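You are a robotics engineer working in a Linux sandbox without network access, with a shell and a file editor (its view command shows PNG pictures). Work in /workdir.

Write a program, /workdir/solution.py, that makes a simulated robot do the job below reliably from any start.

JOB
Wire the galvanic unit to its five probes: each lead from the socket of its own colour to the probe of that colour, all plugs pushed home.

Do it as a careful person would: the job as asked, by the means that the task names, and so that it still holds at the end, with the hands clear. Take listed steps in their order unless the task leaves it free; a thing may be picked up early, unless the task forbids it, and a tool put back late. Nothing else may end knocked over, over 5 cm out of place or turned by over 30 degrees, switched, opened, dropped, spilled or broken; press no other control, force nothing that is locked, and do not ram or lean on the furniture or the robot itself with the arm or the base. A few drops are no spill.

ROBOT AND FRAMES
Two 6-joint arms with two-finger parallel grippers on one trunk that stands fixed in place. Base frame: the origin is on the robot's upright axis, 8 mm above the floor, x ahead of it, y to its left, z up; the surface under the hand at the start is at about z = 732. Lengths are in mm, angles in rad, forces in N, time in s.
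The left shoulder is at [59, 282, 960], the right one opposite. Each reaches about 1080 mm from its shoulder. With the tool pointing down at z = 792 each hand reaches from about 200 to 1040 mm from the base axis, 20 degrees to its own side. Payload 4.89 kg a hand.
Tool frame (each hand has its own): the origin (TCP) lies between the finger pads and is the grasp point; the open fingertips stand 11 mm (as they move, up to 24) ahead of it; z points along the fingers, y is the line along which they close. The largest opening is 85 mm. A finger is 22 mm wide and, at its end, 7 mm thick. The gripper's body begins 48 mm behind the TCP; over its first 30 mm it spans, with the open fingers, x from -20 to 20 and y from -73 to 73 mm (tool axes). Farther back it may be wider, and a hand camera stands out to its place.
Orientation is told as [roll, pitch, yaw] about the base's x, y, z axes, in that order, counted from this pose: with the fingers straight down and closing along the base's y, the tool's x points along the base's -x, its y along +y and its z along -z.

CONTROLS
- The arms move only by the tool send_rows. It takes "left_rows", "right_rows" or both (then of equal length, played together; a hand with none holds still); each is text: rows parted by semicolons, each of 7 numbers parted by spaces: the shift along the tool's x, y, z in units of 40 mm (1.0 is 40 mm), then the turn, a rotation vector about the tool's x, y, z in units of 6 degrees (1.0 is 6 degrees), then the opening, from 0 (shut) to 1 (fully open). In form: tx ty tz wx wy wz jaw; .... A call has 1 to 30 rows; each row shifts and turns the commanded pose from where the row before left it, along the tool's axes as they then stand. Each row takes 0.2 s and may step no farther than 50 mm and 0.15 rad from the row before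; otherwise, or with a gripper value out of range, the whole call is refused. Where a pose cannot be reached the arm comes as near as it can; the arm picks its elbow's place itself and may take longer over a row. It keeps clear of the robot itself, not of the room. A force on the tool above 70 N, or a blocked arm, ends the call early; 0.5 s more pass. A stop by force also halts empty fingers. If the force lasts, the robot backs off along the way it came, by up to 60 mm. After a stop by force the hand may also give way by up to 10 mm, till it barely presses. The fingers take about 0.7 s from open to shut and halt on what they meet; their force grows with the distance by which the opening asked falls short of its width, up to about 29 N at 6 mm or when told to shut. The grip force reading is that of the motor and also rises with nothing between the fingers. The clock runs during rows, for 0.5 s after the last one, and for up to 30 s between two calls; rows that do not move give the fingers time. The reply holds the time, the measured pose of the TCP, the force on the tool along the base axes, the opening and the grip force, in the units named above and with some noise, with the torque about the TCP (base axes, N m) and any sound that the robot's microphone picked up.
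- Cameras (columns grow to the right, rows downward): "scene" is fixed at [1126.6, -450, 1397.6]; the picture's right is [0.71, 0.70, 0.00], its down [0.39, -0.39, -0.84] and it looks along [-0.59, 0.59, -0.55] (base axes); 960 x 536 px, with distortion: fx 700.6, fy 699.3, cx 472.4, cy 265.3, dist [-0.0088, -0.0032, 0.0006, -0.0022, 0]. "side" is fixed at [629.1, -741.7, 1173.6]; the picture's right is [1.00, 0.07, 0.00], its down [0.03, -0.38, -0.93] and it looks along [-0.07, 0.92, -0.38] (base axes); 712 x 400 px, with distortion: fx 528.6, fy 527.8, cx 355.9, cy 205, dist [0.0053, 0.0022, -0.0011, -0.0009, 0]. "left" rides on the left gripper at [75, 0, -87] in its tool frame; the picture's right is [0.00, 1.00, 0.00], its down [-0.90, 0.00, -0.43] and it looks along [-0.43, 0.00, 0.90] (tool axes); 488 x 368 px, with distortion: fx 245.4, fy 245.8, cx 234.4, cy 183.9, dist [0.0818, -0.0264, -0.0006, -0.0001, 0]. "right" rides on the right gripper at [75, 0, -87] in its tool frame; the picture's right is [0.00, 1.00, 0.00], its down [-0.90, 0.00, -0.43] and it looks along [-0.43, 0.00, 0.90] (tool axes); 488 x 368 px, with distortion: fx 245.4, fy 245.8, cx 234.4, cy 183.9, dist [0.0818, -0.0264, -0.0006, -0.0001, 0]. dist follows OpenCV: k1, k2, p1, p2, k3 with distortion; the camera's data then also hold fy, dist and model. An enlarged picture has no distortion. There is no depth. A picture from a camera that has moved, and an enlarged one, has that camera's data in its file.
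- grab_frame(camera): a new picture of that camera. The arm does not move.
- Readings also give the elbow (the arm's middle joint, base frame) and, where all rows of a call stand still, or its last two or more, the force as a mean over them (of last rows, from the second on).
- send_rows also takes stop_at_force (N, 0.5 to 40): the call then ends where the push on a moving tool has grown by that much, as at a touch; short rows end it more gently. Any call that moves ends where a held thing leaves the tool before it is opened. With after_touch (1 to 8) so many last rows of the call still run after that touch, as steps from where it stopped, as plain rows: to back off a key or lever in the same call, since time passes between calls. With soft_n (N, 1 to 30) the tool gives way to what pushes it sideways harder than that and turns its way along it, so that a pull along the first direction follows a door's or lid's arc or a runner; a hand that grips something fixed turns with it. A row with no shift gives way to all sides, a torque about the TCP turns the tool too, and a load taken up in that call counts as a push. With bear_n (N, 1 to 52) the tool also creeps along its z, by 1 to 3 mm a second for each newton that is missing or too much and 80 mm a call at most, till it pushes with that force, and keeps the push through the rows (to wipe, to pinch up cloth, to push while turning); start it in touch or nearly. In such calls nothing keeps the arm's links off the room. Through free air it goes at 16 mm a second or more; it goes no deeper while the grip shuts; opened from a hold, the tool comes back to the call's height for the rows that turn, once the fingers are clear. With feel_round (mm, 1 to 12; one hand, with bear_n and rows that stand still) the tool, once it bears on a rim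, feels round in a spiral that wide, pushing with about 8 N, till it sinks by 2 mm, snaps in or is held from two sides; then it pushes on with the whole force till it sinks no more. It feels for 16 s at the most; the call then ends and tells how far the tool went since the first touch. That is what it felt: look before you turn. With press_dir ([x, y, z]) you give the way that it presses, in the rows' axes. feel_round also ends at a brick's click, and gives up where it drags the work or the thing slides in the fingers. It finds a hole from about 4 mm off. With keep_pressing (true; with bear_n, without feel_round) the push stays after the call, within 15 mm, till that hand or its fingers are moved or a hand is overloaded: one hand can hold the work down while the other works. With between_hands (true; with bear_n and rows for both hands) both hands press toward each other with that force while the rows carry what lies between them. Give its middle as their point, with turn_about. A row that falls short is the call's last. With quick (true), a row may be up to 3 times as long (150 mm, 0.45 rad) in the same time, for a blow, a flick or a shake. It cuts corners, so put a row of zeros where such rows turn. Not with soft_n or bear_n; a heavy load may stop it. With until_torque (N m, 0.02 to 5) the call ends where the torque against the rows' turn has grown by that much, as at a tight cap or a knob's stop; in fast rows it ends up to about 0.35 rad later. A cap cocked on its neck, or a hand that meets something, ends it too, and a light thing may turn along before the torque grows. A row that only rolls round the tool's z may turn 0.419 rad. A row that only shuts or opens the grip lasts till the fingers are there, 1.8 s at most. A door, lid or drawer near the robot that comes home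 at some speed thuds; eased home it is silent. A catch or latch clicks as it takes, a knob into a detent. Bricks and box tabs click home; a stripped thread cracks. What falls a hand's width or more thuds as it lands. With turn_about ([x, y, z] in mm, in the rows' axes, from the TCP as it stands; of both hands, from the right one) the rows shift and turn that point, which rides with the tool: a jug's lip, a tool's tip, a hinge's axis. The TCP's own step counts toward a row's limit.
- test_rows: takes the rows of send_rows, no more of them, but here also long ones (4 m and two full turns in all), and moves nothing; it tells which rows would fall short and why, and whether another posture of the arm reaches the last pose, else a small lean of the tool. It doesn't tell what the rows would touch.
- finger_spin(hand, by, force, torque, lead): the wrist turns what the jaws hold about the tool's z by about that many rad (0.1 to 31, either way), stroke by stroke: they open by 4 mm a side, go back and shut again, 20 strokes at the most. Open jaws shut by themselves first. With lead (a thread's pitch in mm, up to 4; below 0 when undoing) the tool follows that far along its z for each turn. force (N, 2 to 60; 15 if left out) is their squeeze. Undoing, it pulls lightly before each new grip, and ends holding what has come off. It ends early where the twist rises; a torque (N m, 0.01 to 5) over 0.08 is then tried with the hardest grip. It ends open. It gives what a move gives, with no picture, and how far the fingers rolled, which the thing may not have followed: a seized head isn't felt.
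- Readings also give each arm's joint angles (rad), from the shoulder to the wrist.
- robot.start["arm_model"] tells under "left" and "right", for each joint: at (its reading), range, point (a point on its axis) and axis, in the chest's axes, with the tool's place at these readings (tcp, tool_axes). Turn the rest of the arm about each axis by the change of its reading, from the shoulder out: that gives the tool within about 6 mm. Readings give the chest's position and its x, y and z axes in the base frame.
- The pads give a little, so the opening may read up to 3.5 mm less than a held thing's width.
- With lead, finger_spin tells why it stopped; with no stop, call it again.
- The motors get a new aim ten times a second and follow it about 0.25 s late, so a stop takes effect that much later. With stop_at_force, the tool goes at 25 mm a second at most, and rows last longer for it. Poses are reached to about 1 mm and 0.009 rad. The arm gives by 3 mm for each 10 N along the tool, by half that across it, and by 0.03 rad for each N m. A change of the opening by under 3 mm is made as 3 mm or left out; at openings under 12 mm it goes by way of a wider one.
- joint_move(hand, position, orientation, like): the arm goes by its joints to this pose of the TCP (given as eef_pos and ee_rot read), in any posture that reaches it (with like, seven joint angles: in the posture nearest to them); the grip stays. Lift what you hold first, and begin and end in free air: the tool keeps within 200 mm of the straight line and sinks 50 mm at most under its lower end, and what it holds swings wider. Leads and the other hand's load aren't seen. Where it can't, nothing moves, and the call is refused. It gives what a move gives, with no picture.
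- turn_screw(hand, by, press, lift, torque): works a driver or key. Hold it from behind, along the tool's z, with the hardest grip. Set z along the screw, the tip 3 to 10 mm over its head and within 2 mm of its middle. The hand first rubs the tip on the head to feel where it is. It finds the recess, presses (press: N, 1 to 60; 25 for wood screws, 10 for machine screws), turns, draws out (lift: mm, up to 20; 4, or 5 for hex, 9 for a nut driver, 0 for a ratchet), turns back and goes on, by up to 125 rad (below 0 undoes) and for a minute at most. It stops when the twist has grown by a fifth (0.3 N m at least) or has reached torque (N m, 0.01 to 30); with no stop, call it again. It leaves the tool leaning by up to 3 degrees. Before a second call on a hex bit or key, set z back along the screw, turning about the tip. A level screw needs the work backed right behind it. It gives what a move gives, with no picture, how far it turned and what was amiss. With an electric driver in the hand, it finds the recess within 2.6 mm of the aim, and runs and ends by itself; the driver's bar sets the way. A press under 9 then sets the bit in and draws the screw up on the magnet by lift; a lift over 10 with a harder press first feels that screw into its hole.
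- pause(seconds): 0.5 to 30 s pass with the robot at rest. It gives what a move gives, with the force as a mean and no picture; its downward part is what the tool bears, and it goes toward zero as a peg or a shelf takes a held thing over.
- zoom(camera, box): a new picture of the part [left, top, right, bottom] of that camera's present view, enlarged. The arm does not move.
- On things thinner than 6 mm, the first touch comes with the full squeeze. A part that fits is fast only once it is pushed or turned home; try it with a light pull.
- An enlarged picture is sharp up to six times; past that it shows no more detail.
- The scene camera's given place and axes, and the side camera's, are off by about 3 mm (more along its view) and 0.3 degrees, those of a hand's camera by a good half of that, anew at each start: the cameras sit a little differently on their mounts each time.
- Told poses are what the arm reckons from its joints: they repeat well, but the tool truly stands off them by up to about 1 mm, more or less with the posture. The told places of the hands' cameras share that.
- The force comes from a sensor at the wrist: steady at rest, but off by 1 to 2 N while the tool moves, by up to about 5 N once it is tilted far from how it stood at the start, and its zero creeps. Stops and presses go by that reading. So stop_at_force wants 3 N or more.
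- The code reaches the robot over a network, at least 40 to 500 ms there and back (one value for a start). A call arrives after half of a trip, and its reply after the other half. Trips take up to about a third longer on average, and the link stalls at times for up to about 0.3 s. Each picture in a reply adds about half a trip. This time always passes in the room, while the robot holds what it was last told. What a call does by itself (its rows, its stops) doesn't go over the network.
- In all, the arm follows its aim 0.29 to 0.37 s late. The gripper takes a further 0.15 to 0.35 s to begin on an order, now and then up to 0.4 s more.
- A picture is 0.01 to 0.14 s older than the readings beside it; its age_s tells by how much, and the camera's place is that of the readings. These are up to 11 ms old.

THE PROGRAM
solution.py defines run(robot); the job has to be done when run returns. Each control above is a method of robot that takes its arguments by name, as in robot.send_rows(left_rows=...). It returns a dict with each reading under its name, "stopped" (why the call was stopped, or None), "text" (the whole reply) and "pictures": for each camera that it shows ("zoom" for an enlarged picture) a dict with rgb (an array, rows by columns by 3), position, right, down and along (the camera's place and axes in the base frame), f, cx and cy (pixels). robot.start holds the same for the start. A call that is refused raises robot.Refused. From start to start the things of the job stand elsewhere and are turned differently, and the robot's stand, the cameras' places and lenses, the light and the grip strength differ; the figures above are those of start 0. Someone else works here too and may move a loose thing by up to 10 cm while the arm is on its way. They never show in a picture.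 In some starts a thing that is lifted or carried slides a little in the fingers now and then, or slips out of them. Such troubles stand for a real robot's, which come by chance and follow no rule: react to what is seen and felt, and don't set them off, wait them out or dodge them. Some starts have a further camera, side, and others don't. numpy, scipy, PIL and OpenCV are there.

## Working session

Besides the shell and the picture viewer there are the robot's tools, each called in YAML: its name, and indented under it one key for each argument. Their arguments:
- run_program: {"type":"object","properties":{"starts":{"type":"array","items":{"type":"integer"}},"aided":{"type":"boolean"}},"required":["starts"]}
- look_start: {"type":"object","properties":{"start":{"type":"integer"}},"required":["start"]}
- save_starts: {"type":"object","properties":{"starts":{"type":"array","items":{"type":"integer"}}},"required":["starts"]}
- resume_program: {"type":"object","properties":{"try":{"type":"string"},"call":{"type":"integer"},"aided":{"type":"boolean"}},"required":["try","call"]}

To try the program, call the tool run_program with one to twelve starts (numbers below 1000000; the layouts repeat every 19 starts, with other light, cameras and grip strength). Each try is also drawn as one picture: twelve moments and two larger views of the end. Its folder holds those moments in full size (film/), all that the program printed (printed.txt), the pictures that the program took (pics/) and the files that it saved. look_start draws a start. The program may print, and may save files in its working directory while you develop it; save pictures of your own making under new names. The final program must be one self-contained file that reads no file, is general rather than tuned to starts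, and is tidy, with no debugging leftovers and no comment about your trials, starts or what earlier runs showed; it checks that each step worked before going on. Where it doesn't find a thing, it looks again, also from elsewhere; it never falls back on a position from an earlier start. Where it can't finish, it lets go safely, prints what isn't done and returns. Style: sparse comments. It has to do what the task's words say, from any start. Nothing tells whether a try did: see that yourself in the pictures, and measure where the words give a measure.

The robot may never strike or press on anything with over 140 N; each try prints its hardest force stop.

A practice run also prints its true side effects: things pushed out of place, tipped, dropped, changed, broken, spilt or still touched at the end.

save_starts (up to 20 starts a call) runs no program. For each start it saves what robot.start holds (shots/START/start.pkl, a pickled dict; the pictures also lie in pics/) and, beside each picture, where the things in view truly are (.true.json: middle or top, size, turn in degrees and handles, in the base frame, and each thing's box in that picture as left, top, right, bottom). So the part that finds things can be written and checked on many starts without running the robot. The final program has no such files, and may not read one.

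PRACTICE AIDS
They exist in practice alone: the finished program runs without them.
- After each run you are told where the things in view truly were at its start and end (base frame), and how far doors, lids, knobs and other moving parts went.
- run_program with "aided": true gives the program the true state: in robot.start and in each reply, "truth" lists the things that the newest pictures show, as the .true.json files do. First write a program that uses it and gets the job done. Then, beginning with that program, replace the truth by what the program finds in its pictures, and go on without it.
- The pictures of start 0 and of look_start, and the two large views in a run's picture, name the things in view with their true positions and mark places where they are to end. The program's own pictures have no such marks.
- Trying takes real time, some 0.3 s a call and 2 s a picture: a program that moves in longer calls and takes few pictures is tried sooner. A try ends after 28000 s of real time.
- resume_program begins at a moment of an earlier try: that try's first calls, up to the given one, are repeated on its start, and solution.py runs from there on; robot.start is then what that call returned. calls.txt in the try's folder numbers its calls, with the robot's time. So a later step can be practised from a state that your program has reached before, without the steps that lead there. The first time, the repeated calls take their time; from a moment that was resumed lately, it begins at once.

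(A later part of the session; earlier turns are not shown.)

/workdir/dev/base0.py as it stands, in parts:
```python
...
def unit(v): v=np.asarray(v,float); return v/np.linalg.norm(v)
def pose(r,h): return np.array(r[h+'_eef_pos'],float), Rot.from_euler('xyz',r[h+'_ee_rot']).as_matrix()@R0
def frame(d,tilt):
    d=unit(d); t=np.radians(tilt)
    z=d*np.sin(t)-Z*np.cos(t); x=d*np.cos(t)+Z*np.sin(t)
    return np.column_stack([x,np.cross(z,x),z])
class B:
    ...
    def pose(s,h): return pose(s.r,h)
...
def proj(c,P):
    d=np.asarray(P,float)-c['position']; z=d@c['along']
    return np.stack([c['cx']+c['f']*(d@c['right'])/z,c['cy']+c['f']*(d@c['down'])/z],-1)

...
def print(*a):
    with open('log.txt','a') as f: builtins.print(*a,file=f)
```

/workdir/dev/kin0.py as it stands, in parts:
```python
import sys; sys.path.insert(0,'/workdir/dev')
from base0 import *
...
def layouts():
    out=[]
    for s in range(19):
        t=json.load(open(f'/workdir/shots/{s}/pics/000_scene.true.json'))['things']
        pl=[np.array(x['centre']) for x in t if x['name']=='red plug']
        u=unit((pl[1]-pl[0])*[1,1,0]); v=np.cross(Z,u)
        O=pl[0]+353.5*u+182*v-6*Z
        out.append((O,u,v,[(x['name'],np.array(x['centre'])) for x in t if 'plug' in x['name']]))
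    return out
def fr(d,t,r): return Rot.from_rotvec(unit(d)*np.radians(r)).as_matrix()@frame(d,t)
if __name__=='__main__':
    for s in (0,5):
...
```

View /tmp/m.png

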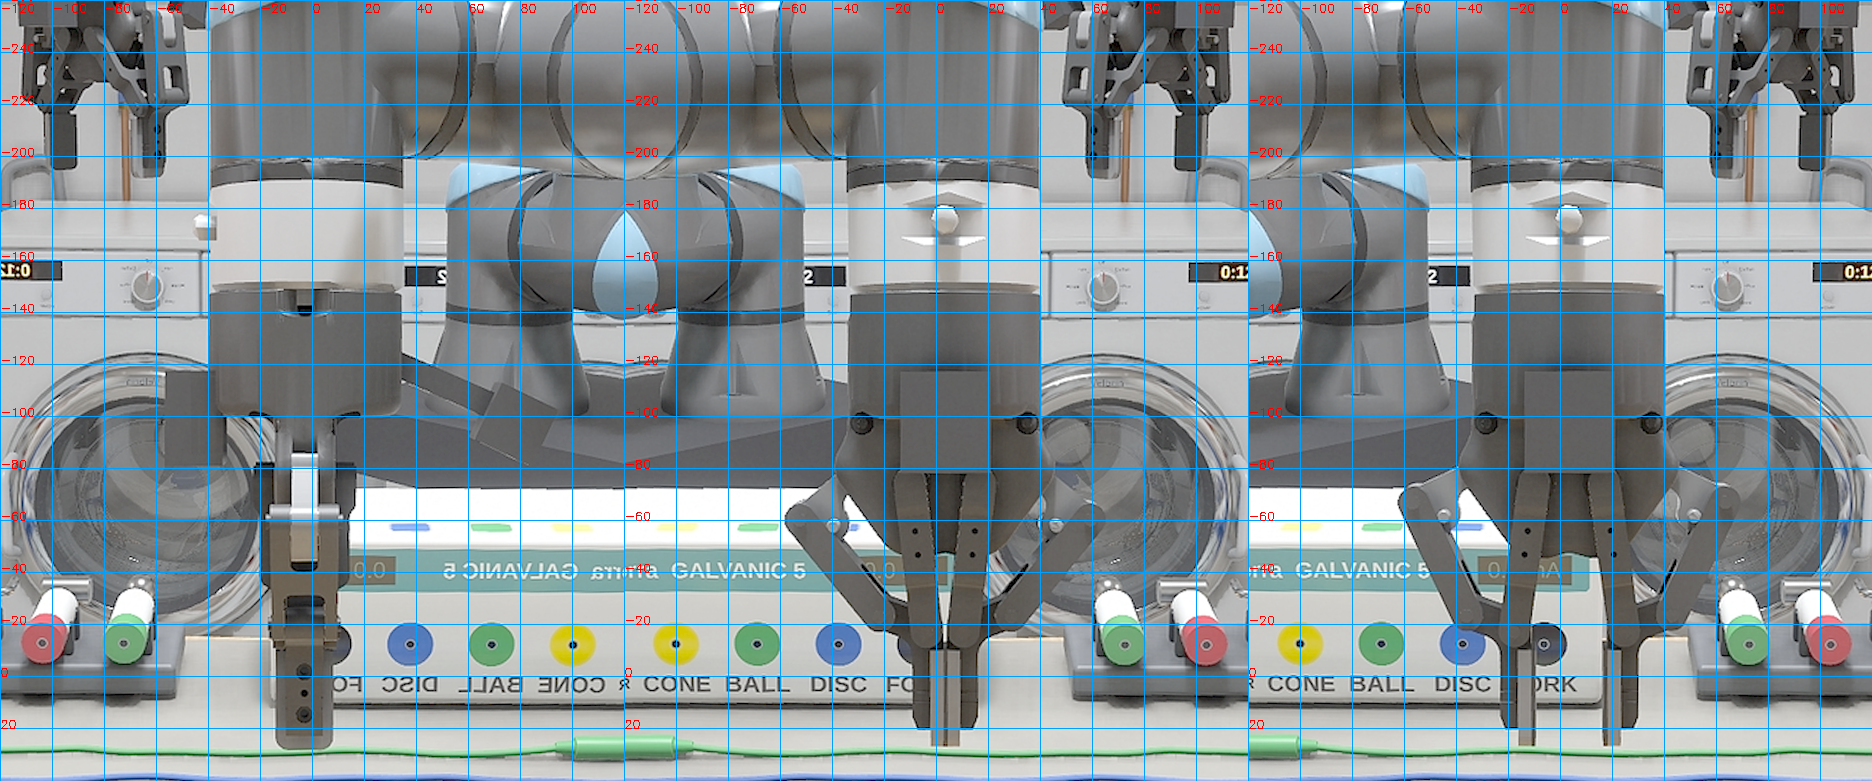

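```bash
cd /workdir; cat > /tmp/g.py <<'E'
import sys; sys.path.insert(0,'/workdir/dev')
from base0 import *
from builtins import print
import json,glob
def L(f):
    c={k:(np.array(v) if isinstance(v,list) else v) for k,v in json.load(open(f+'.json')).items()}; c['rgb']=cv2.imread(f+'.png')[...,::-1]; return c
def pr(c,P):
    d=P-c['position']; z=d@c['along']; x=d@c['right']/z; y=d@c['down']/z
    if 'dist' in c:
        k1,k2,p1,p2,k3=c['dist']; r=x*x+y*y; g=1+k1*r+k2*r*r; x,y=x*g+2*p1*x*y+p2*(r+2*x*x),y*g+p1*(r+2*y*y)+2*p2*x*y
    return np.stack([c['cx']+c['f']*x,c['cy']+c.get('fy',c['f'])*y],-1)
def fr(s):
    t=json.load(open(f'shots/{s}/pics/000_scene.true.json'))['things']
    pl=np.array([x['centre'] for x in t if 'plug' in x['name']])
    u=unit((pl[1::2]-pl[::2]).mean(0)*[1,1,0]); v=np.cross(Z,u); return pl.mean(0)+150.0*u-8*u+181.1*v-6.3*Z-0.1*u,u,v
def view(c,O,a,b,ra,rb,k,g=10):
    A,Bz=np.meshgrid(np.arange(*ra,1/k),np.arange(rb[1],rb[0],-1/k))
    px=pr(c,O+A[...,None]*a+Bz[...,None]*b).astype(np.float32)
    im=cv2.remap(np.ascontiguousarray(c['rgb']),px[...,0],px[...,1],cv2.INTER_CUBIC); im=(255*(im/255)**0.7).astype(np.uint8); o=im.copy()
    for t in range(ra[0],ra[1],g): cv2.line(o,(int((t-ra[0])*k),0),(int((t-ra[0])*k),9999),(255,0,255),1); cv2.putText(im,str(t),(int((t-ra[0])*k),12),0,.35,(255,0,0))
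    for t in range(rb[0],rb[1],g): cv2.line(o,(0,int((rb[1]-t)*k)),(9999,int((rb[1]-t)*k)),(255,0,255),1); cv2.putText(im,str(t),(0,int((rb[1]-t)*k)),0,.35,(255,0,0))
    return cv2.addWeighted(im,.75,o,.25,0)
O,u,v=fr(0)
W=np.zeros((1150,1900,3),np.uint8)
def put(im,x,y): W[y:y+im.shape[0],x:x+im.shape[1]]=im
put(view(L('runs/002_start0/pics/014_left'),O+40*Z,u,v,(-130,130),(-70,70),3.6),0,0)
put(view(L('runs/002_start0/pics/014_left'),O+18*Z,u,v,(-130,130),(-70,70),3.6),950,0)
put(view(L('runs/005_start0/pics/041_right'),O-300*u+103*Z+2.5*v,u,v,(-70,70),(-70,-10),6.5),0,510)
put(view(L('runs/002_start0/pics/011_zoom'),O-300*u-53*v,u,Z,(-60,60),(10,60),7.5),950,510)
put(view(L('runs/002_start0/pics/007_zoom'),O-353.7*u-115.5*v+6.3*Z,u,v,(-40,50),(-10,10),12,5),0,905)
cv2.imwrite('/tmp/m.png',W[...,::-1])
c=L('shots/9/pics/000_scene')
def onz(c,x,y,z):
    d=c['along']+c['right']*(x-c['cx'])/c['f']+c['down']*(y-c['cy'])/c['f']; return c['position']+d*(z-c['position'][2])/d[2]
print(onz(c,578,224,797),onz(c,560,163,797),onz(c,578,256,750))
c=L('shots/0/pics/000_scene');print(onz(c,479,141,797),onz(c,479,175,750))
E
python3 /tmp/g.py
```

```text
[165.9071957 555.5699601 797.       ] [-96.13750616 552.09240344 797.        ] [194.15289487 555.57160455 750.        ]
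[150.82556296 556.17645328 797.        ] [198.87661915 507.19298172 750.        ]
```

View /tmp/m.png

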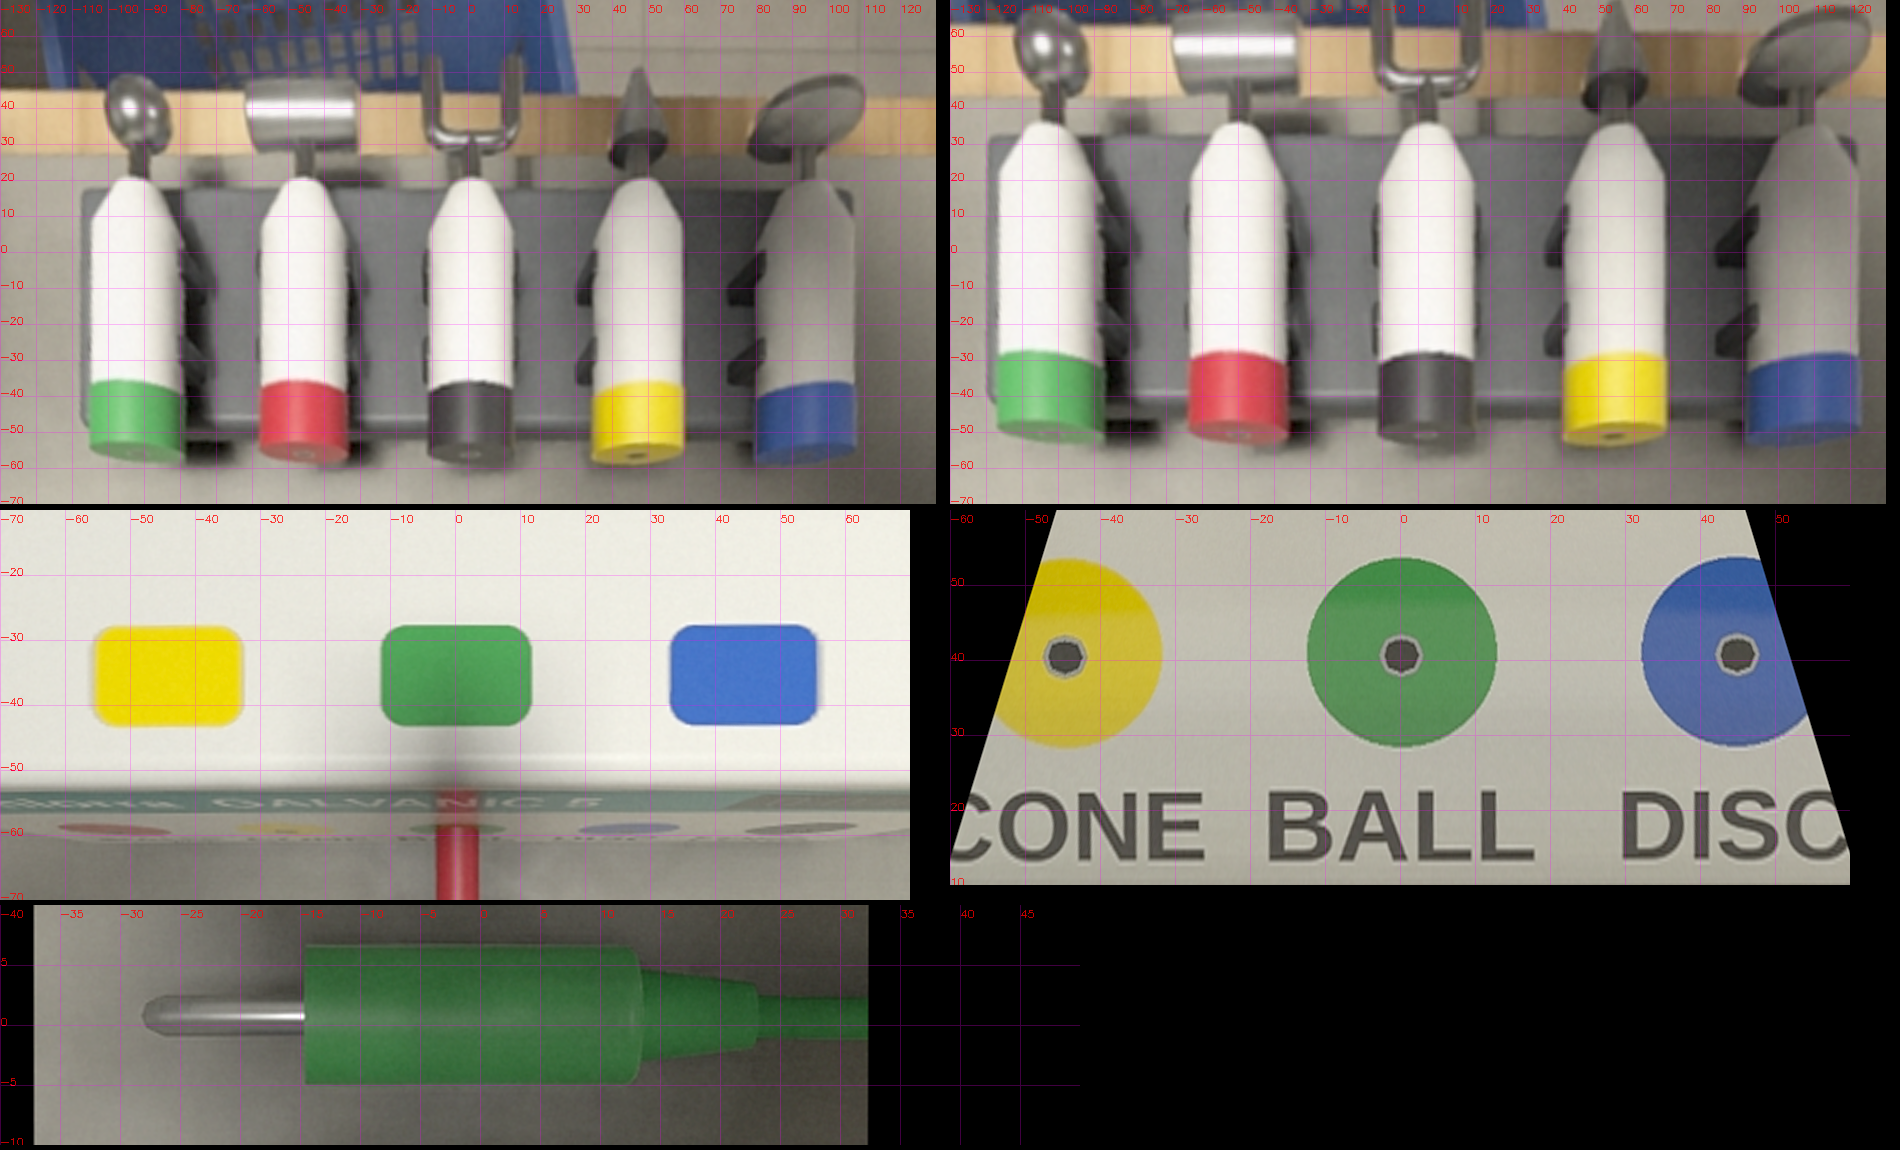

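```bash
cd /workdir; cat > /tmp/g.py <<'E'
import sys; sys.path.insert(0,'/workdir/dev')
from base0 import *
from builtins import print
import json,glob,collections
def pr(c,P):
    d=P-c['position']; z=d@c['along']; x=d@c['right']/z; y=d@c['down']/z
    if 'dist' in c:
        k1,k2,p1,p2,k3=c['dist']; r=x*x+y*y; g=1+k1*r+k2*r*r; x,y=x*g+2*p1*x*y+p2*(r+2*x*x),y*g+p1*(r+2*y*y)+2*p2*x*y
    return np.stack([c['cx']+c['f']*x,c['cy']+c.get('fy',c['f'])*y],-1)
D=collections.defaultdict(list)
for s in range(20):
    d=pickle.load(open(f'shots/{s}/start.pkl','rb'))
    t=json.load(open(f'shots/{s}/pics/000_scene.true.json'))['things']
    pl=np.array([x['centre'] for x in t if 'plug' in x['name']])
    u=unit((pl[1::2]-pl[::2]).mean(0)*[1,1,0]); v=np.cross(Z,u); O=pl.mean(0)+141.9*u+181.1*v-6.3*Z
    for n,c in d['pictures'].items():
        hsv=cv2.cvtColor(cv2.blur(c['rgb'],(2,2)).astype(np.float32)/255,cv2.COLOR_RGB2HSV); H,W=hsv.shape[:2]
        pts=[(x['name'],np.array(x['centre'])) for x in t if 'plug' in x['name']]+[('tray',O+a*u+b*v) for a,b in((-480,-100),(-150,-80),(170,-150),(-300,-265))]+[('wood',O+a*u-330*v) for a in(-400,-250,-100,50)]+[('white',O-300*u+10*v+103*Z)]+[('patch%d'%k,O+(46*k-392)*u-36*v+103*Z) for k in range(5)]+[('cap%d'%k,O+(46*k-92)*u-45*v+42*Z) for k in range(5)]
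        for nm,P in pts:
            x,y=np.round(pr(c,P)).astype(int)
            if 5<x<W-5 and 5<y<(200 if n in('left','right') else H-5):
                w=hsv[y-2:y+3,x-2:x+3].reshape(-1,3)
                D[nm].append(w[np.argmin(w[:,2])] if 'black' in nm else w[np.argmax(w[:,1]*w[:,2])] if 'plug' in nm else w[12])
np.set_printoptions(precision=2,suppress=True)
for k,a in sorted(D.items()):
    a=np.array(a); a[:,0]=(a[:,0]+40)%360-40; print(k,len(a),*np.percentile(a,[3,10,50,90,97],axis=0).T)
E
python3 /tmp/g.py
```

```text
black plug 100 [ 17.08  20.    30.    60.   240.  ] [0.03 0.08 0.18 0.32 0.38] [0.1  0.11 0.15 0.22 0.24]
blue plug 104 [221.2  222.26 223.61 225.1  225.57] [0.48 0.52 0.59 0.65 0.67] [0.48 0.62 0.79 0.94 0.96]
cap0 60 [105.68 110.41 118.52 124.33 128.5 ] [0.16 0.33 0.5  0.57 0.59] [0.4  0.43 0.62 0.81 0.87]
cap1 51 [-3.19 -2.37  0.    2.96  4.97] [0.2  0.46 0.71 0.77 0.78] [0.48 0.53 0.69 0.95 0.99]
cap2 48 [  0.    15.    34.29  64.5  155.4 ] [0.02 0.04 0.11 0.27 0.31] [0.15 0.16 0.21 0.5  0.73]
cap3 45 [46.75 47.47 51.52 58.67 60.  ] [0.4  0.58 0.8  0.91 0.94] [0.62 0.68 0.85 1.   1.  ]
cap4 43 [220.75 222.02 223.73 225.3  225.82] [0.38 0.48 0.63 0.69 0.7 ] [0.4  0.43 0.59 0.85 0.9 ]
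green plug 114 [108.75 112.99 121.68 128.16 130.59] [0.37 0.4  0.48 0.53 0.56] [0.45 0.6  0.73 0.87 0.9 ]
patch0 62 [-5.04 -3.72 -1.09  4.47 23.77] [0.06 0.13 0.66 0.81 0.82] [0.73 0.76 0.88 1.   1.  ]
patch1 64 [52.98 54.49 60.   62.29 64.04] [0.04 0.11 0.5  0.77 0.83] [0.92 0.95 0.99 1.   1.  ]
patch2 68 [107.48 112.72 121.67 129.25 137.96] [0.02 0.14 0.54 0.6  0.62] [0.64 0.67 0.79 0.98 1.  ]
patch3 66 [207.35 220.   222.23 224.41 226.5 ] [0.01 0.15 0.62 0.72 0.74] [0.73 0.77 0.86 1.   1.  ]
patch4 68 [  0.    14.1   35.15 159.   279.6 ] [0.   0.02 0.11 0.22 0.27] [0.16 0.17 0.26 0.84 1.  ]
red plug 109 [-4.19 -2.87 -1.25  0.81  2.27] [0.57 0.6  0.67 0.73 0.76] [0.56 0.69 0.85 0.95 0.97]
tray 227 [28.95 32.96 38.18 50.81 75.3 ] [0.05 0.08 0.16 0.23 0.3 ] [0.42 0.49 0.66 0.81 0.87]
white 68 [  0.     0.    42.6  195.   203.06] [0.   0.   0.01 0.06 0.09] [0.91 0.94 1.   1.   1.  ]
wood 135 [33.2  34.09 37.27 48.46 55.07] [0.25 0.29 0.38 0.45 0.49] [0.67 0.8  0.94 1.   1.  ]
yellow plug 101 [48.75 49.9  53.01 56.87 58.64] [0.56 0.63 0.76 0.85 0.88] [0.73 0.82 0.93 1.   1.  ]
```

```bash
cd /workdir; cat > dev/p1_vision.py <<'E'
"""Wires the galvanic unit to its five probes, colour by colour.

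One hand plugs while the other holds the unit or the probe holder down.
Lengths are in mm, forces in N; a pose is (position, rotation matrix).
"""
import itertools
from collections import namedtuple

import cv2
import numpy as np
from scipy.ndimage import gaussian_filter1d, map_coordinates
from scipy.optimize import least_squares, minimize
from scipy.spatial import cKDTree
from scipy.spatial.distance import cdist
from scipy.spatial.transform import Rotation

UP = np.array([0.0, 0.0, 1.0])
SIDES = ("left", "right")
COLOURS = ("red", "yellow", "green", "blue", "black")
# Hue, its tolerance, least saturation, and the RGB mix that brings the colour out.
TINTS = {
    "red": (356, 18, 0.42, (1.0, -0.8, -0.2)),
    "yellow": (57, 14, 0.52, (0.3, 0.7, -1.0)),
    "green": (123, 32, 0.28, (-0.7, 1.0, -0.3)),
    "blue": (222, 18, 0.33, (-0.7, -0.3, 1.0)),
    "black": (0, 0, 0.0, (-0.33, -0.34, -0.33)),
}

PITCH, SOCKET_HEIGHT = 46.0, 40.0
PIN, BARREL, RELIEF, PLUG_RADIUS, CORD = 14.0, 28.0, 10.0, 6.0, 440.0
FINGER = 24.1


# ---------------------------------------------------------------- geometry

def norm(v):
    return float(np.sqrt(np.dot(v, v)))


def unit(v):
    return np.asarray(v, float) / norm(v)


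def cross(a, b):
    return np.array([a[1] * b[2] - a[2] * b[1], a[2] * b[0] - a[0] * b[2], a[0] * b[1] - a[1] * b[0]])


def heading(angle):
    return np.array([np.cos(angle), np.sin(angle), 0.0])


def bearing(v):
    return np.arctan2(v[1], v[0])


def turn(axis, angle):
    return cv2.Rodrigues(np.asarray(axis, float) * angle)[0]


def turn_between(a, b):
    return Rotation.from_matrix(a.T @ b).as_rotvec()


def at_height(p, z):
    return np.array([p[0], p[1], z], float)


def grid(xs, ys, zs):
    return np.array(list(itertools.product(xs, ys, zs)), float)


def placed(place, points):
    """Points of a thing that stands at place = (x, y, z, yaw), in the base frame."""
    return np.asarray(points, float) @ turn(UP, place[3]).T + place[:3]


def local(place, points):
    return (np.asarray(points, float) - place[:3]) @ turn(UP, place[3])


def cylinder(axis, ends, radius, centre=(0, 0, 0)):
    """Rim points of a level cylinder along x (axis 0) or y (axis 1)."""
    a = np.linspace(0, 2 * np.pi, 32, endpoint=False)
    rims = np.vstack([np.c_[np.full(32, e), radius * np.cos(a), radius * np.sin(a)] for e in ends])
    return (rims if axis == 0 else rims[:, [1, 0, 2]]) + centre


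def tool_axes(ahead, tilt=0.0, roll=0.0):
    """Fingers down and camera toward `ahead`; tilt (degrees) points them ahead, roll turns about it."""
    c, s = np.cos(np.radians(tilt)), np.sin(np.radians(tilt))
    x, z = ahead * c + UP * s, ahead * s - UP * c
    return turn(ahead, np.radians(roll)) @ np.column_stack([x, cross(z, x), z])


def shifted(pose, by):
    return pose[0] + by, pose[1]


def fingertips(axes, opening):
    """Corners of the fingertips, from the TCP, along the base axes."""
    return grid((-10, 10), (-opening / 2 - 6, opening / 2 + 6), (FINGER,)) @ axes.T


# ------------------------------------------------------------------ vision

class Picture:
    def __init__(self, data, offset=0.0):
        self.rgb = np.asarray(data["rgb"], np.float32) / 255
        self.eye = np.asarray(data["position"], float) + offset
        self.axes = np.array([data["right"], data["down"], data["along"]], float)
        self.f = np.array([data["f"], data.get("fy", data["f"])], float)
        self.centre = np.array([data["cx"], data["cy"]], float) - 0.5
        self.dist = np.zeros(5) if data.get("dist") is None else np.asarray(data["dist"], float)
        self.clear = np.ones(self.rgb.shape[:2], np.uint8)
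        self.hsv = cv2.cvtColor(cv2.GaussianBlur(self.rgb, (0, 0), 0.7), cv2.COLOR_RGB2HSV)

    def project(self, points):
        q = (np.asarray(points, float) - self.eye) @ self.axes.T
        depth = np.maximum(q[..., 2], 1.0)
        x, y = q[..., 0] / depth, q[..., 1] / depth
        k1, k2, p1, p2 = self.dist[:4]
        r = np.minimum(x * x + y * y, 2.0)
        gain = 1 + k1 * r + k2 * r * r + 2 * (p1 * y + p2 * x) * (r < 2)
        return np.stack([x * gain + p2 * r, y * gain + p1 * r], -1) * self.f + self.centre

    def on_level(self, pixels, z):
        """Where the rays of these pixels meet the level z."""
        if len(pixels) == 0:
            return np.zeros((0, 3))
        q = (np.asarray(pixels, float) - self.centre) / self.f
        q = cv2.undistortPoints(q[:, None], np.eye(3), self.dist)[:, 0]
        rays = np.c_[q, np.ones(len(q))] @ self.axes
        return self.eye + rays * ((z - self.eye[2]) / np.minimum(rays[:, 2], -1e-3))[:, None]

    def scale(self, points):
        return self.f[0] / np.maximum((points - self.eye) @ self.axes[2], 20.0)

    def sample(self, layer, points):
        return read(layer, self.project(points))

    def shade(self, mask, points, grow=0):
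        """Clears the outline of these points in the mask."""
        hull = cv2.convexHull(np.clip(self.project(points), -9000, 9000).astype(np.int32))
        cv2.fillConvexPoly(mask, hull, 0)
        if grow:
            cv2.polylines(mask, [hull], True, 0, 2 * grow)

    def mask(self, colour, near=None):
        """Pixels of a colour; black is what is much darker than its surroundings near a point."""
        h, s, v = cv2.split(self.hsv)
        if colour == "black":
            size = int(np.clip(24 * self.scale(near), 9, 121)) | 1
            around = cv2.morphologyEx(v, cv2.MORPH_CLOSE, np.ones((size, size), np.uint8))
            found = (v < 0.52 * around) & (v < 0.42) & (s * v < 0.11)
        else:
            hue, spread, least, _ = TINTS[colour]
            found = (np.abs((h - hue + 180) % 360 - 180) < spread) & (s > least) & (s * v > 0.07)
        return found.astype(np.uint8) & self.clear

    def tint(self, colour):
        return self.rgb @ np.array(TINTS[colour][3], np.float32)

    def thick_spots(self, mask, z, least, most):
        """Middles, on the level z, of the mask's parts whose half width lies between two bounds."""
        depth = cv2.distanceTransform(mask, cv2.DIST_L2, 5)
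        ys, xs = np.nonzero(depth > 1.3)
        points = self.on_level(np.c_[xs, ys], z)
        radius = depth[ys, xs] / self.scale(points)
        core = np.zeros_like(mask)
        core[ys, xs] = radius > least
        count, labels = cv2.connectedComponents(core)
        parts = (labels[ys, xs] == k for k in range(1, count))
        return [points[part].mean(0) for part in parts if radius[part].max() < most]


def read(layer, pixels):
    return map_coordinates(layer, [pixels[..., 1], pixels[..., 0]], order=1, output=np.float32)


def outline(picture, place, shape):
    """Evenly spaced points of a convex shape's outline, with their outward normals in the picture."""
    pixels = picture.project(placed(place, shape))
    hull = cv2.convexHull(pixels.astype(np.float32), returnPoints=False)[:, 0]
    hull = np.r_[hull, hull[0]]
    edges = np.diff(pixels[hull], axis=0)
    lengths = np.linalg.norm(edges, axis=1) + 1e-9
    arc = np.r_[0, np.cumsum(lengths)]
    stations = (np.arange(56) + 0.5) / 56 * arc[-1]
    k = np.searchsorted(arc, stations) - 1
    share = ((stations - arc[k]) / lengths[k])[:, None]
    normals = edges[k][:, ::-1] * [1, -1] / lengths[k][:, None]
    normals *= np.sign(((pixels[hull[k]] - pixels.mean(0)) * normals).sum(1))[:, None]
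    return shape[hull[k]] * (1 - share) + shape[hull[k + 1]] * share, normals


def peaks(rows, steps):
    """Place and height of the top of each row of samples."""
    k = np.clip(rows.argmax(1), 1, len(steps) - 2)
    a, b, c = (rows[np.arange(len(rows)), k + j] for j in (-1, 0, 1))
    return steps[k] + (steps[1] - steps[0]) * np.clip((c - a) / (4 * b - 2 * a - 2 * c + 1e-9), -1, 1), b


def fit_outlines(pictures, place, shapes, free=(0, 1, 3), spans=(5, 3, 2)):
    """Moves a place till the coloured shapes' outlines lie on their edges; also tells how many fit."""
    free, place, support = list(free), np.array(place, float), 0.0
    tints = {(p, colour): p.tint(colour) for p in pictures for colour, _ in shapes}
    for span in spans:
        edges = []
        for picture, (colour, shape) in itertools.product(pictures, shapes):
            points, normals = outline(picture, place, shape)
            pixels = picture.project(placed(place, points))
            scale = picture.scale(placed(place, shape.mean(0)))
            steps = np.arange(-span * scale - 1.5, span * scale + 1.6, 0.5)
            lines = pixels[:, None] + normals[:, None] * steps[:, None]
            fall = -gaussian_filter1d(read(tints[picture, colour], lines), 1.6, order=1, mode="nearest")
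            offset, strength = peaks(fall, steps)
            good = (read(picture.clear, lines).min(1) > 0.99) & (strength > 0.008)
            targets = pixels + normals * offset[:, None]
            edges.append((picture, points[good], normals[good] / max(scale, 1.0), targets[good]))

        def misfit(values):
            trial = place.copy()
            trial[free] = values
            return np.concatenate([((p.project(placed(trial, x)) - t) * n).sum(1) for p, x, n, t in edges])

        if sum(len(e[1]) for e in edges) < 15:
            return place, 0.0
        result = least_squares(misfit, place[free], loss="cauchy", f_scale=0.15 * span,
                               x_scale=np.array([1, 1, 1, 0.02])[free])
        place[free] = result.x
        support = (np.abs(result.fun) < 0.9).sum() / 56
    return place, support


class Fixture:
    """A row of five sockets. Its frame lies on the tray under the middle one, with y into them."""

    def __init__(self, name, top, depth, mark, white, dull):
        self.name, self.top, self.mark, self.white, self.dull = name, top, mark, white, dull
        self.low, self.high = np.array([-125.0, 0, 0]), np.array([125.0, depth, top])
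        self.place = self.order = None
        self.filled = set()

    def offset(self, colour):
        return (self.order.index(colour) - 2) * PITCH

    def socket(self, colour):
        return placed(self.place, (self.offset(colour), 0, SOCKET_HEIGHT))

    @property
    def inward(self):
        return heading(self.place[3] + np.pi / 2)

    def corners(self, margin=0.0):
        return placed(self.place, grid(*zip(self.low - (margin, margin, 0), self.high + margin)))

    def distance(self, points):
        q = local(self.place, points)
        return np.linalg.norm(q - np.clip(q, self.low, self.high), axis=-1)

    def shapes(self, order):
        return [(c, self.mark + ((k - 2) * PITCH, 0, 0)) for k, c in enumerate(order) if c != "black"]

    def guesses(self, picture, z):
        """Places that a pair of coloured marks suggests, as (score, place, colour order), best first."""
        middle = self.mark.mean(0)
        masks = {c: picture.mask(c) for c in COLOURS[:4]}
        spots = [(c, p) for c in masks for p in picture.thick_spots(masks[c], z + middle[2], 2.9, 17)
                 if norm(p[:2]) < 1400]
        slots = grid(np.arange(-2, 3) * PITCH, [0], [0])[:, None] + middle + grid((-6, 0, 6), (-3, 3), [0])
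        light = picture.rgb.min(2)
        found = []
        for (ca, a), (cb, b) in itertools.permutations(spots, 2):
            apart = round(norm(b - a) / PITCH)
            if ca == cb or not 1 <= apart <= 4 or abs(norm(b - a) - apart * PITCH) > 5 + 2 * apart:
                continue
            for first in range(5 - apart):
                if self.order and (self.order[first], self.order[first + apart]) != (ca, cb):
                    continue
                place = np.r_[(a + b) / 2, bearing(b - a)]
                place[:3] = placed(place, -middle - ((first + apart / 2 - 2) * PITCH, 0, 0))
                seen = picture.sample(picture.clear, placed(place, self.white)) > 0.99
                if seen.sum() < 4:
                    continue
                whites = picture.sample(light, placed(place, self.white))[seen]
                white = np.median(whites)
                layers = [*masks.values(), (picture.hsv[..., 2] < 0.55 * white) & picture.clear]
                votes = np.array([picture.sample(m, placed(place, slots)).mean(1) for m in layers])
                orders = [self.order] if self.order else list(itertools.permutations(COLOURS))
                totals = [sum(votes[COLOURS.index(c), k] for k, c in enumerate(o)) for o in orders]
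                dull = picture.sample(light, placed(place, self.dull)) < 0.7 * white
                body = (whites > 0.6 * white).mean() * dull.mean() * (white > 0.25)
                found.append((max(totals) * body, place, orders[int(np.argmax(totals))]))
        return sorted(found, key=lambda g: -g[0])

    def track(self, picture, z):
        """Finds the fixture anew in a picture; tells whether it did."""
        shapes = self.shapes(self.order)
        known = np.r_[self.place[:2], z, self.place[3]]
        for guess in [g[1] for g in self.guesses(picture, z)[:1] if g[0] > 1.3] + [known]:
            place, support = fit_outlines([picture], guess, shapes)
            hits = sum(picture.sample(picture.mask(c), placed(place, (s + s.mean(0)) / 2)).mean() > 0.7
                       for c, s in shapes)
            if support > 1.1 and hits >= 2:
                self.place = place
                return True
        return False


def make_fixtures():
    columns = np.arange(-2, 3) * PITCH
    a = np.linspace(0, 2 * np.pi, 24, endpoint=False) + np.pi / 24
    label = np.c_[8 * np.sign(np.cos(a)) + 4 * np.cos(a), 17 + 4 * np.sign(np.sin(a)) + 4 * np.sin(a),
                  np.full(24, 103.0)]
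    return (Fixture("unit", 103.0, 106.0, label, grid(columns, (35, 55, 80), [103]), grid(columns, [0], (73, 91))),
            Fixture("probe", 53.0, 108.0, cylinder(1, (0, 18), 12.5, (0, 0, SOCKET_HEIGHT)),
                    grid(columns, (30, 42, 55), [46]), grid(columns[1:] - PITCH / 2, (20, 45), [18])))


BARREL_SHAPE = cylinder(0, (-BARREL, 0), PLUG_RADIUS)
# A plug's place is the middle of the barrel's front, with x along the pin.
Plug = namedtuple("Plug", "colour place score")


def plug_scores(picture, mask, places):
    """How much the mask looks like a plug with its cord at each of these places."""
    ahead = np.c_[np.cos(places[:, 3]), np.sin(places[:, 3]), np.zeros(len(places))]
    across = np.cross(ahead, places[:, :3] - picture.eye)
    across /= np.linalg.norm(across, axis=1)[:, None]

    def share(along, aside):
        g = grid(along, aside, [0])
        points = places[:, None, :3] + g[:, :1] * ahead[:, None] + g[:, 1:2] * across[:, None]
        return picture.sample(mask, points).mean(1)

    barrel = np.linspace(-26, -2, 7)
    tail = np.max([share((-42, -47, -52), [t]) for t in (-1.5, 0, 1.5)], axis=0)
    return (share(barrel, (-4, 0, 4)) + 0.25 * share((-31, -35), [0]) + 0.25 * tail
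            - 0.8 * share(barrel, (-9, 9)) - 0.4 * share((5, 9, 13), (-4.5, 4.5))
            - 0.25 * share((17, 21, 25), [0]) - 0.4 * share((-35, -39, -43), (-5.5, 5.5)))


def find_plugs(picture, mask, colour, z):
    found = []
    for spot in picture.thick_spots(mask, z + PLUG_RADIUS, 4.0, 11.0):
        if norm(spot[:2]) > 1400:
            continue
        places = np.array([np.r_[spot + heading(a) * s, a]
                           for a in np.radians(np.arange(0, 360, 5)) for s in range(5, 24, 2)])
        scores = plug_scores(picture, mask, places)
        if scores.max() > 0.9:
            place, support = fit_outlines([picture], places[scores.argmax()], [(colour, BARREL_SHAPE)], spans=(3, 2))
            if support > 0.45:
                found.append(Plug(colour, place, scores.max()))
    found.sort(key=lambda p: -p.score)
    middles = [placed(p.place, (-BARREL / 2, 0, 0)) for p in found]
    return [p for k, p in enumerate(found) if all(norm(middles[k] - m) > 11 for m in middles[:k])]


E
cat > dev/tv.py <<'E'
import sys,json,pickle,time; sys.path.insert(0,'/workdir/dev')
from p1_vision import *
np.set_printoptions(precision=1,suppress=True)
def truth(t):
    pl=np.array([x['centre'] for x in t if 'plug' in x['name']])
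    u=unit((pl[1::2]-pl[::2]).mean(0)*[1,1,0]); v=np.cross(UP,u); O=pl.mean(0)+141.9*u+181.1*v-6.3*UP
    return O,u,v,pl
def tr(s): return truth(json.load(open(f'/workdir/shots/{s}/pics/000_scene.true.json'))['things'])
def L(f):
    f=f.replace('.png','').replace('.json','')
    c=json.load(open(f+'.json')); c['rgb']=cv2.imread(f+'.png')[...,::-1]; return c
if __name__=='__main__':
  for s in range(20):
    d=pickle.load(open(f'shots/{s}/start.pkl','rb')); O,u,v,pl=tr(s); t0=time.time(); line=f'{s:2d}'
    for n,c in d['pictures'].items():
        P=Picture(c); line+=' |'+n[:2]
        for F,C in zip(make_fixtures(),(O-300*u-53*v,O-54*v)):
            g=F.guesses(P,750.)
            line+=' %.1f/%-3.0f'%(g[0][0],norm((g[0][1][:3]-C)[:2])) if g else ' -      '
        ps=[p for col in COLOURS for p in find_plugs(P,P.mask(col,pl.mean(0)),col,O[2])]
        e=[np.linalg.norm(pl-placed(p.place,(-12,0,0)),axis=1).min() for p in ps]
        line+=' p%d+%d'%(sum(x<14 for x in e),sum(x>=14 for x in e))
    print(line,'%.1fs'%(time.time()-t0))
E
python3 dev/tv.py
```

```text
 0 |sc 4.0/8   5.0/14  p9+21 |ri 5.0/8   2.1/56  p6+7 |le 1.6/5   5.0/5   p7+6 |si 3.9/20  5.0/23  p9+24 5.7s
 1 |sc 4.0/4   5.0/1   p8+23 |ri 5.0/4   1.9/45  p9+11 |le 1.0/398 5.0/7   p4+7 |si 3.0/282 4.5/5   p8+7 5.4s
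 2 |sc 4.0/10  5.0/11  p10+12 |ri 1.8/61  5.0/9   p7+14 |le 0.8/394 3.1/2   p5+7 |si 3.8/12  5.0/13  p9+21 5.9s
 3 |sc 4.9/5   5.0/7   p10+7 |ri 5.0/1   2.5/3   p6+8 |le 1.8/4   5.0/4   p6+8 |si 3.5/18  5.0/17  p10+11 4.8s
 4 |sc 2.0/503 3.3/7   p10+16 |ri 1.4/141 2.1/301 p9+8 |le 1.2/286 5.0/7   p5+13 |si 5.0/4   5.0/4   p9+7 5.1s
 5 |sc 3.7/3   5.0/4   p8+19 |ri 0.9/117 0.6/403 p8+3 |le 2.0/2   3.6/3   p10+15 |si 3.7/6   5.0/7   p10+26 6.7s
 6 |sc 4.7/7   5.0/5   p10+40 |ri 5.0/2   2.5/5   p7+9 |le 2.0/6   3.8/13  p6+13 |si 4.6/326 5.0/5   p9+40 7.7s
 7 |sc 4.0/5   5.0/5   p8+2 |ri 2.3/104 2.4/46  p7+12 |le 1.3/52  5.0/10  p7+6 |si 4.0/5   5.0/5   p8+32 5.8s
 8 |sc 1.3/556 4.3/7   p8+13 |ri 5.0/0   4.4/1   p4+9 |le 4.0/4   1.7/42  p8+22 |si 1.3/362 5.0/1   p9+20 5.6s
 9 |sc 4.0/15  5.0/9   p10+30 |ri 0.9/107 0.9/336 p5+2 |le 1.6/69  5.0/2   p8+9 |si 4.1/6   5.0/10  p10+51 7.3s
10 |sc 4.0/5   5.0/3   p10+23 |ri 1.1/123 1.7/205 p7+4 |le 2.0/397 5.0/7   p4+9 |si 3.7/282 5.0/2   p9+8 5.6s
11 |sc 2.3/247 5.0/15  p5+33 |ri 5.0/1   2.5/2   p6+8 |le 2.3/143 2.5/7   p9+13 |si 1.6/219 4.7/3   p10+14 5.6s
12 |sc 4.0/24  5.0/19  p6+30 |ri 1.8/107 2.4/51  p4+11 |le 2.7/8   2.7/45  p7+15 |si 1.9/239 5.0/10  p9+18 5.4s
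13 |sc 5.0/4   3.1/5   p9+36 |ri 3.5/3   2.5/146 p6+10 |le 0.9/308 5.0/14  p4+6 |si 1.6/363 4.0/16  p10+14 6.6s
14 |sc 5.0/6   5.0/7   p9+9 |ri 3.9/3   1.5/54  p5+10 |le 2.0/5   3.8/11  p9+17 |si 1.3/515 3.7/23  p8+15 5.6s
15 |sc 4.0/3   5.0/6   p9+9 |ri 5.0/1   2.5/1   p5+8 |le 3.6/4   1.8/11  p6+21 |si 3.3/8   5.0/5   p9+26 5.7s
16 |sc 3.5/33  5.0/31  p9+24 |ri 1.7/196 3.8/60  p4+6 |le 1.1/295 5.0/15  p5+10 |si 3.3/20  5.0/16  p10+13 6.2s
17 |sc 4.0/4   5.0/3   p9+17 |ri 2.9/3   1.7/51  p7+15 |le 0.7/292 5.0/11  p5+10 |si 4.1/217 4.4/16  p10+32 6.4s
18 |sc 3.9/12  5.0/7   p10+15 |ri 5.0/5   3.7/10  p7+15 |le 1.7/94  3.7/44  p6+20 |si 3.4/1   5.0/4   p10+23 6.3s
19 |sc 1.3/212 4.3/36  p5+25 |ri 5.0/3   2.5/8   p6+8 |le 2.2/7   2.5/14  p7+13 |si 5.0/9   3.8/11  p10+31 7.4s
```

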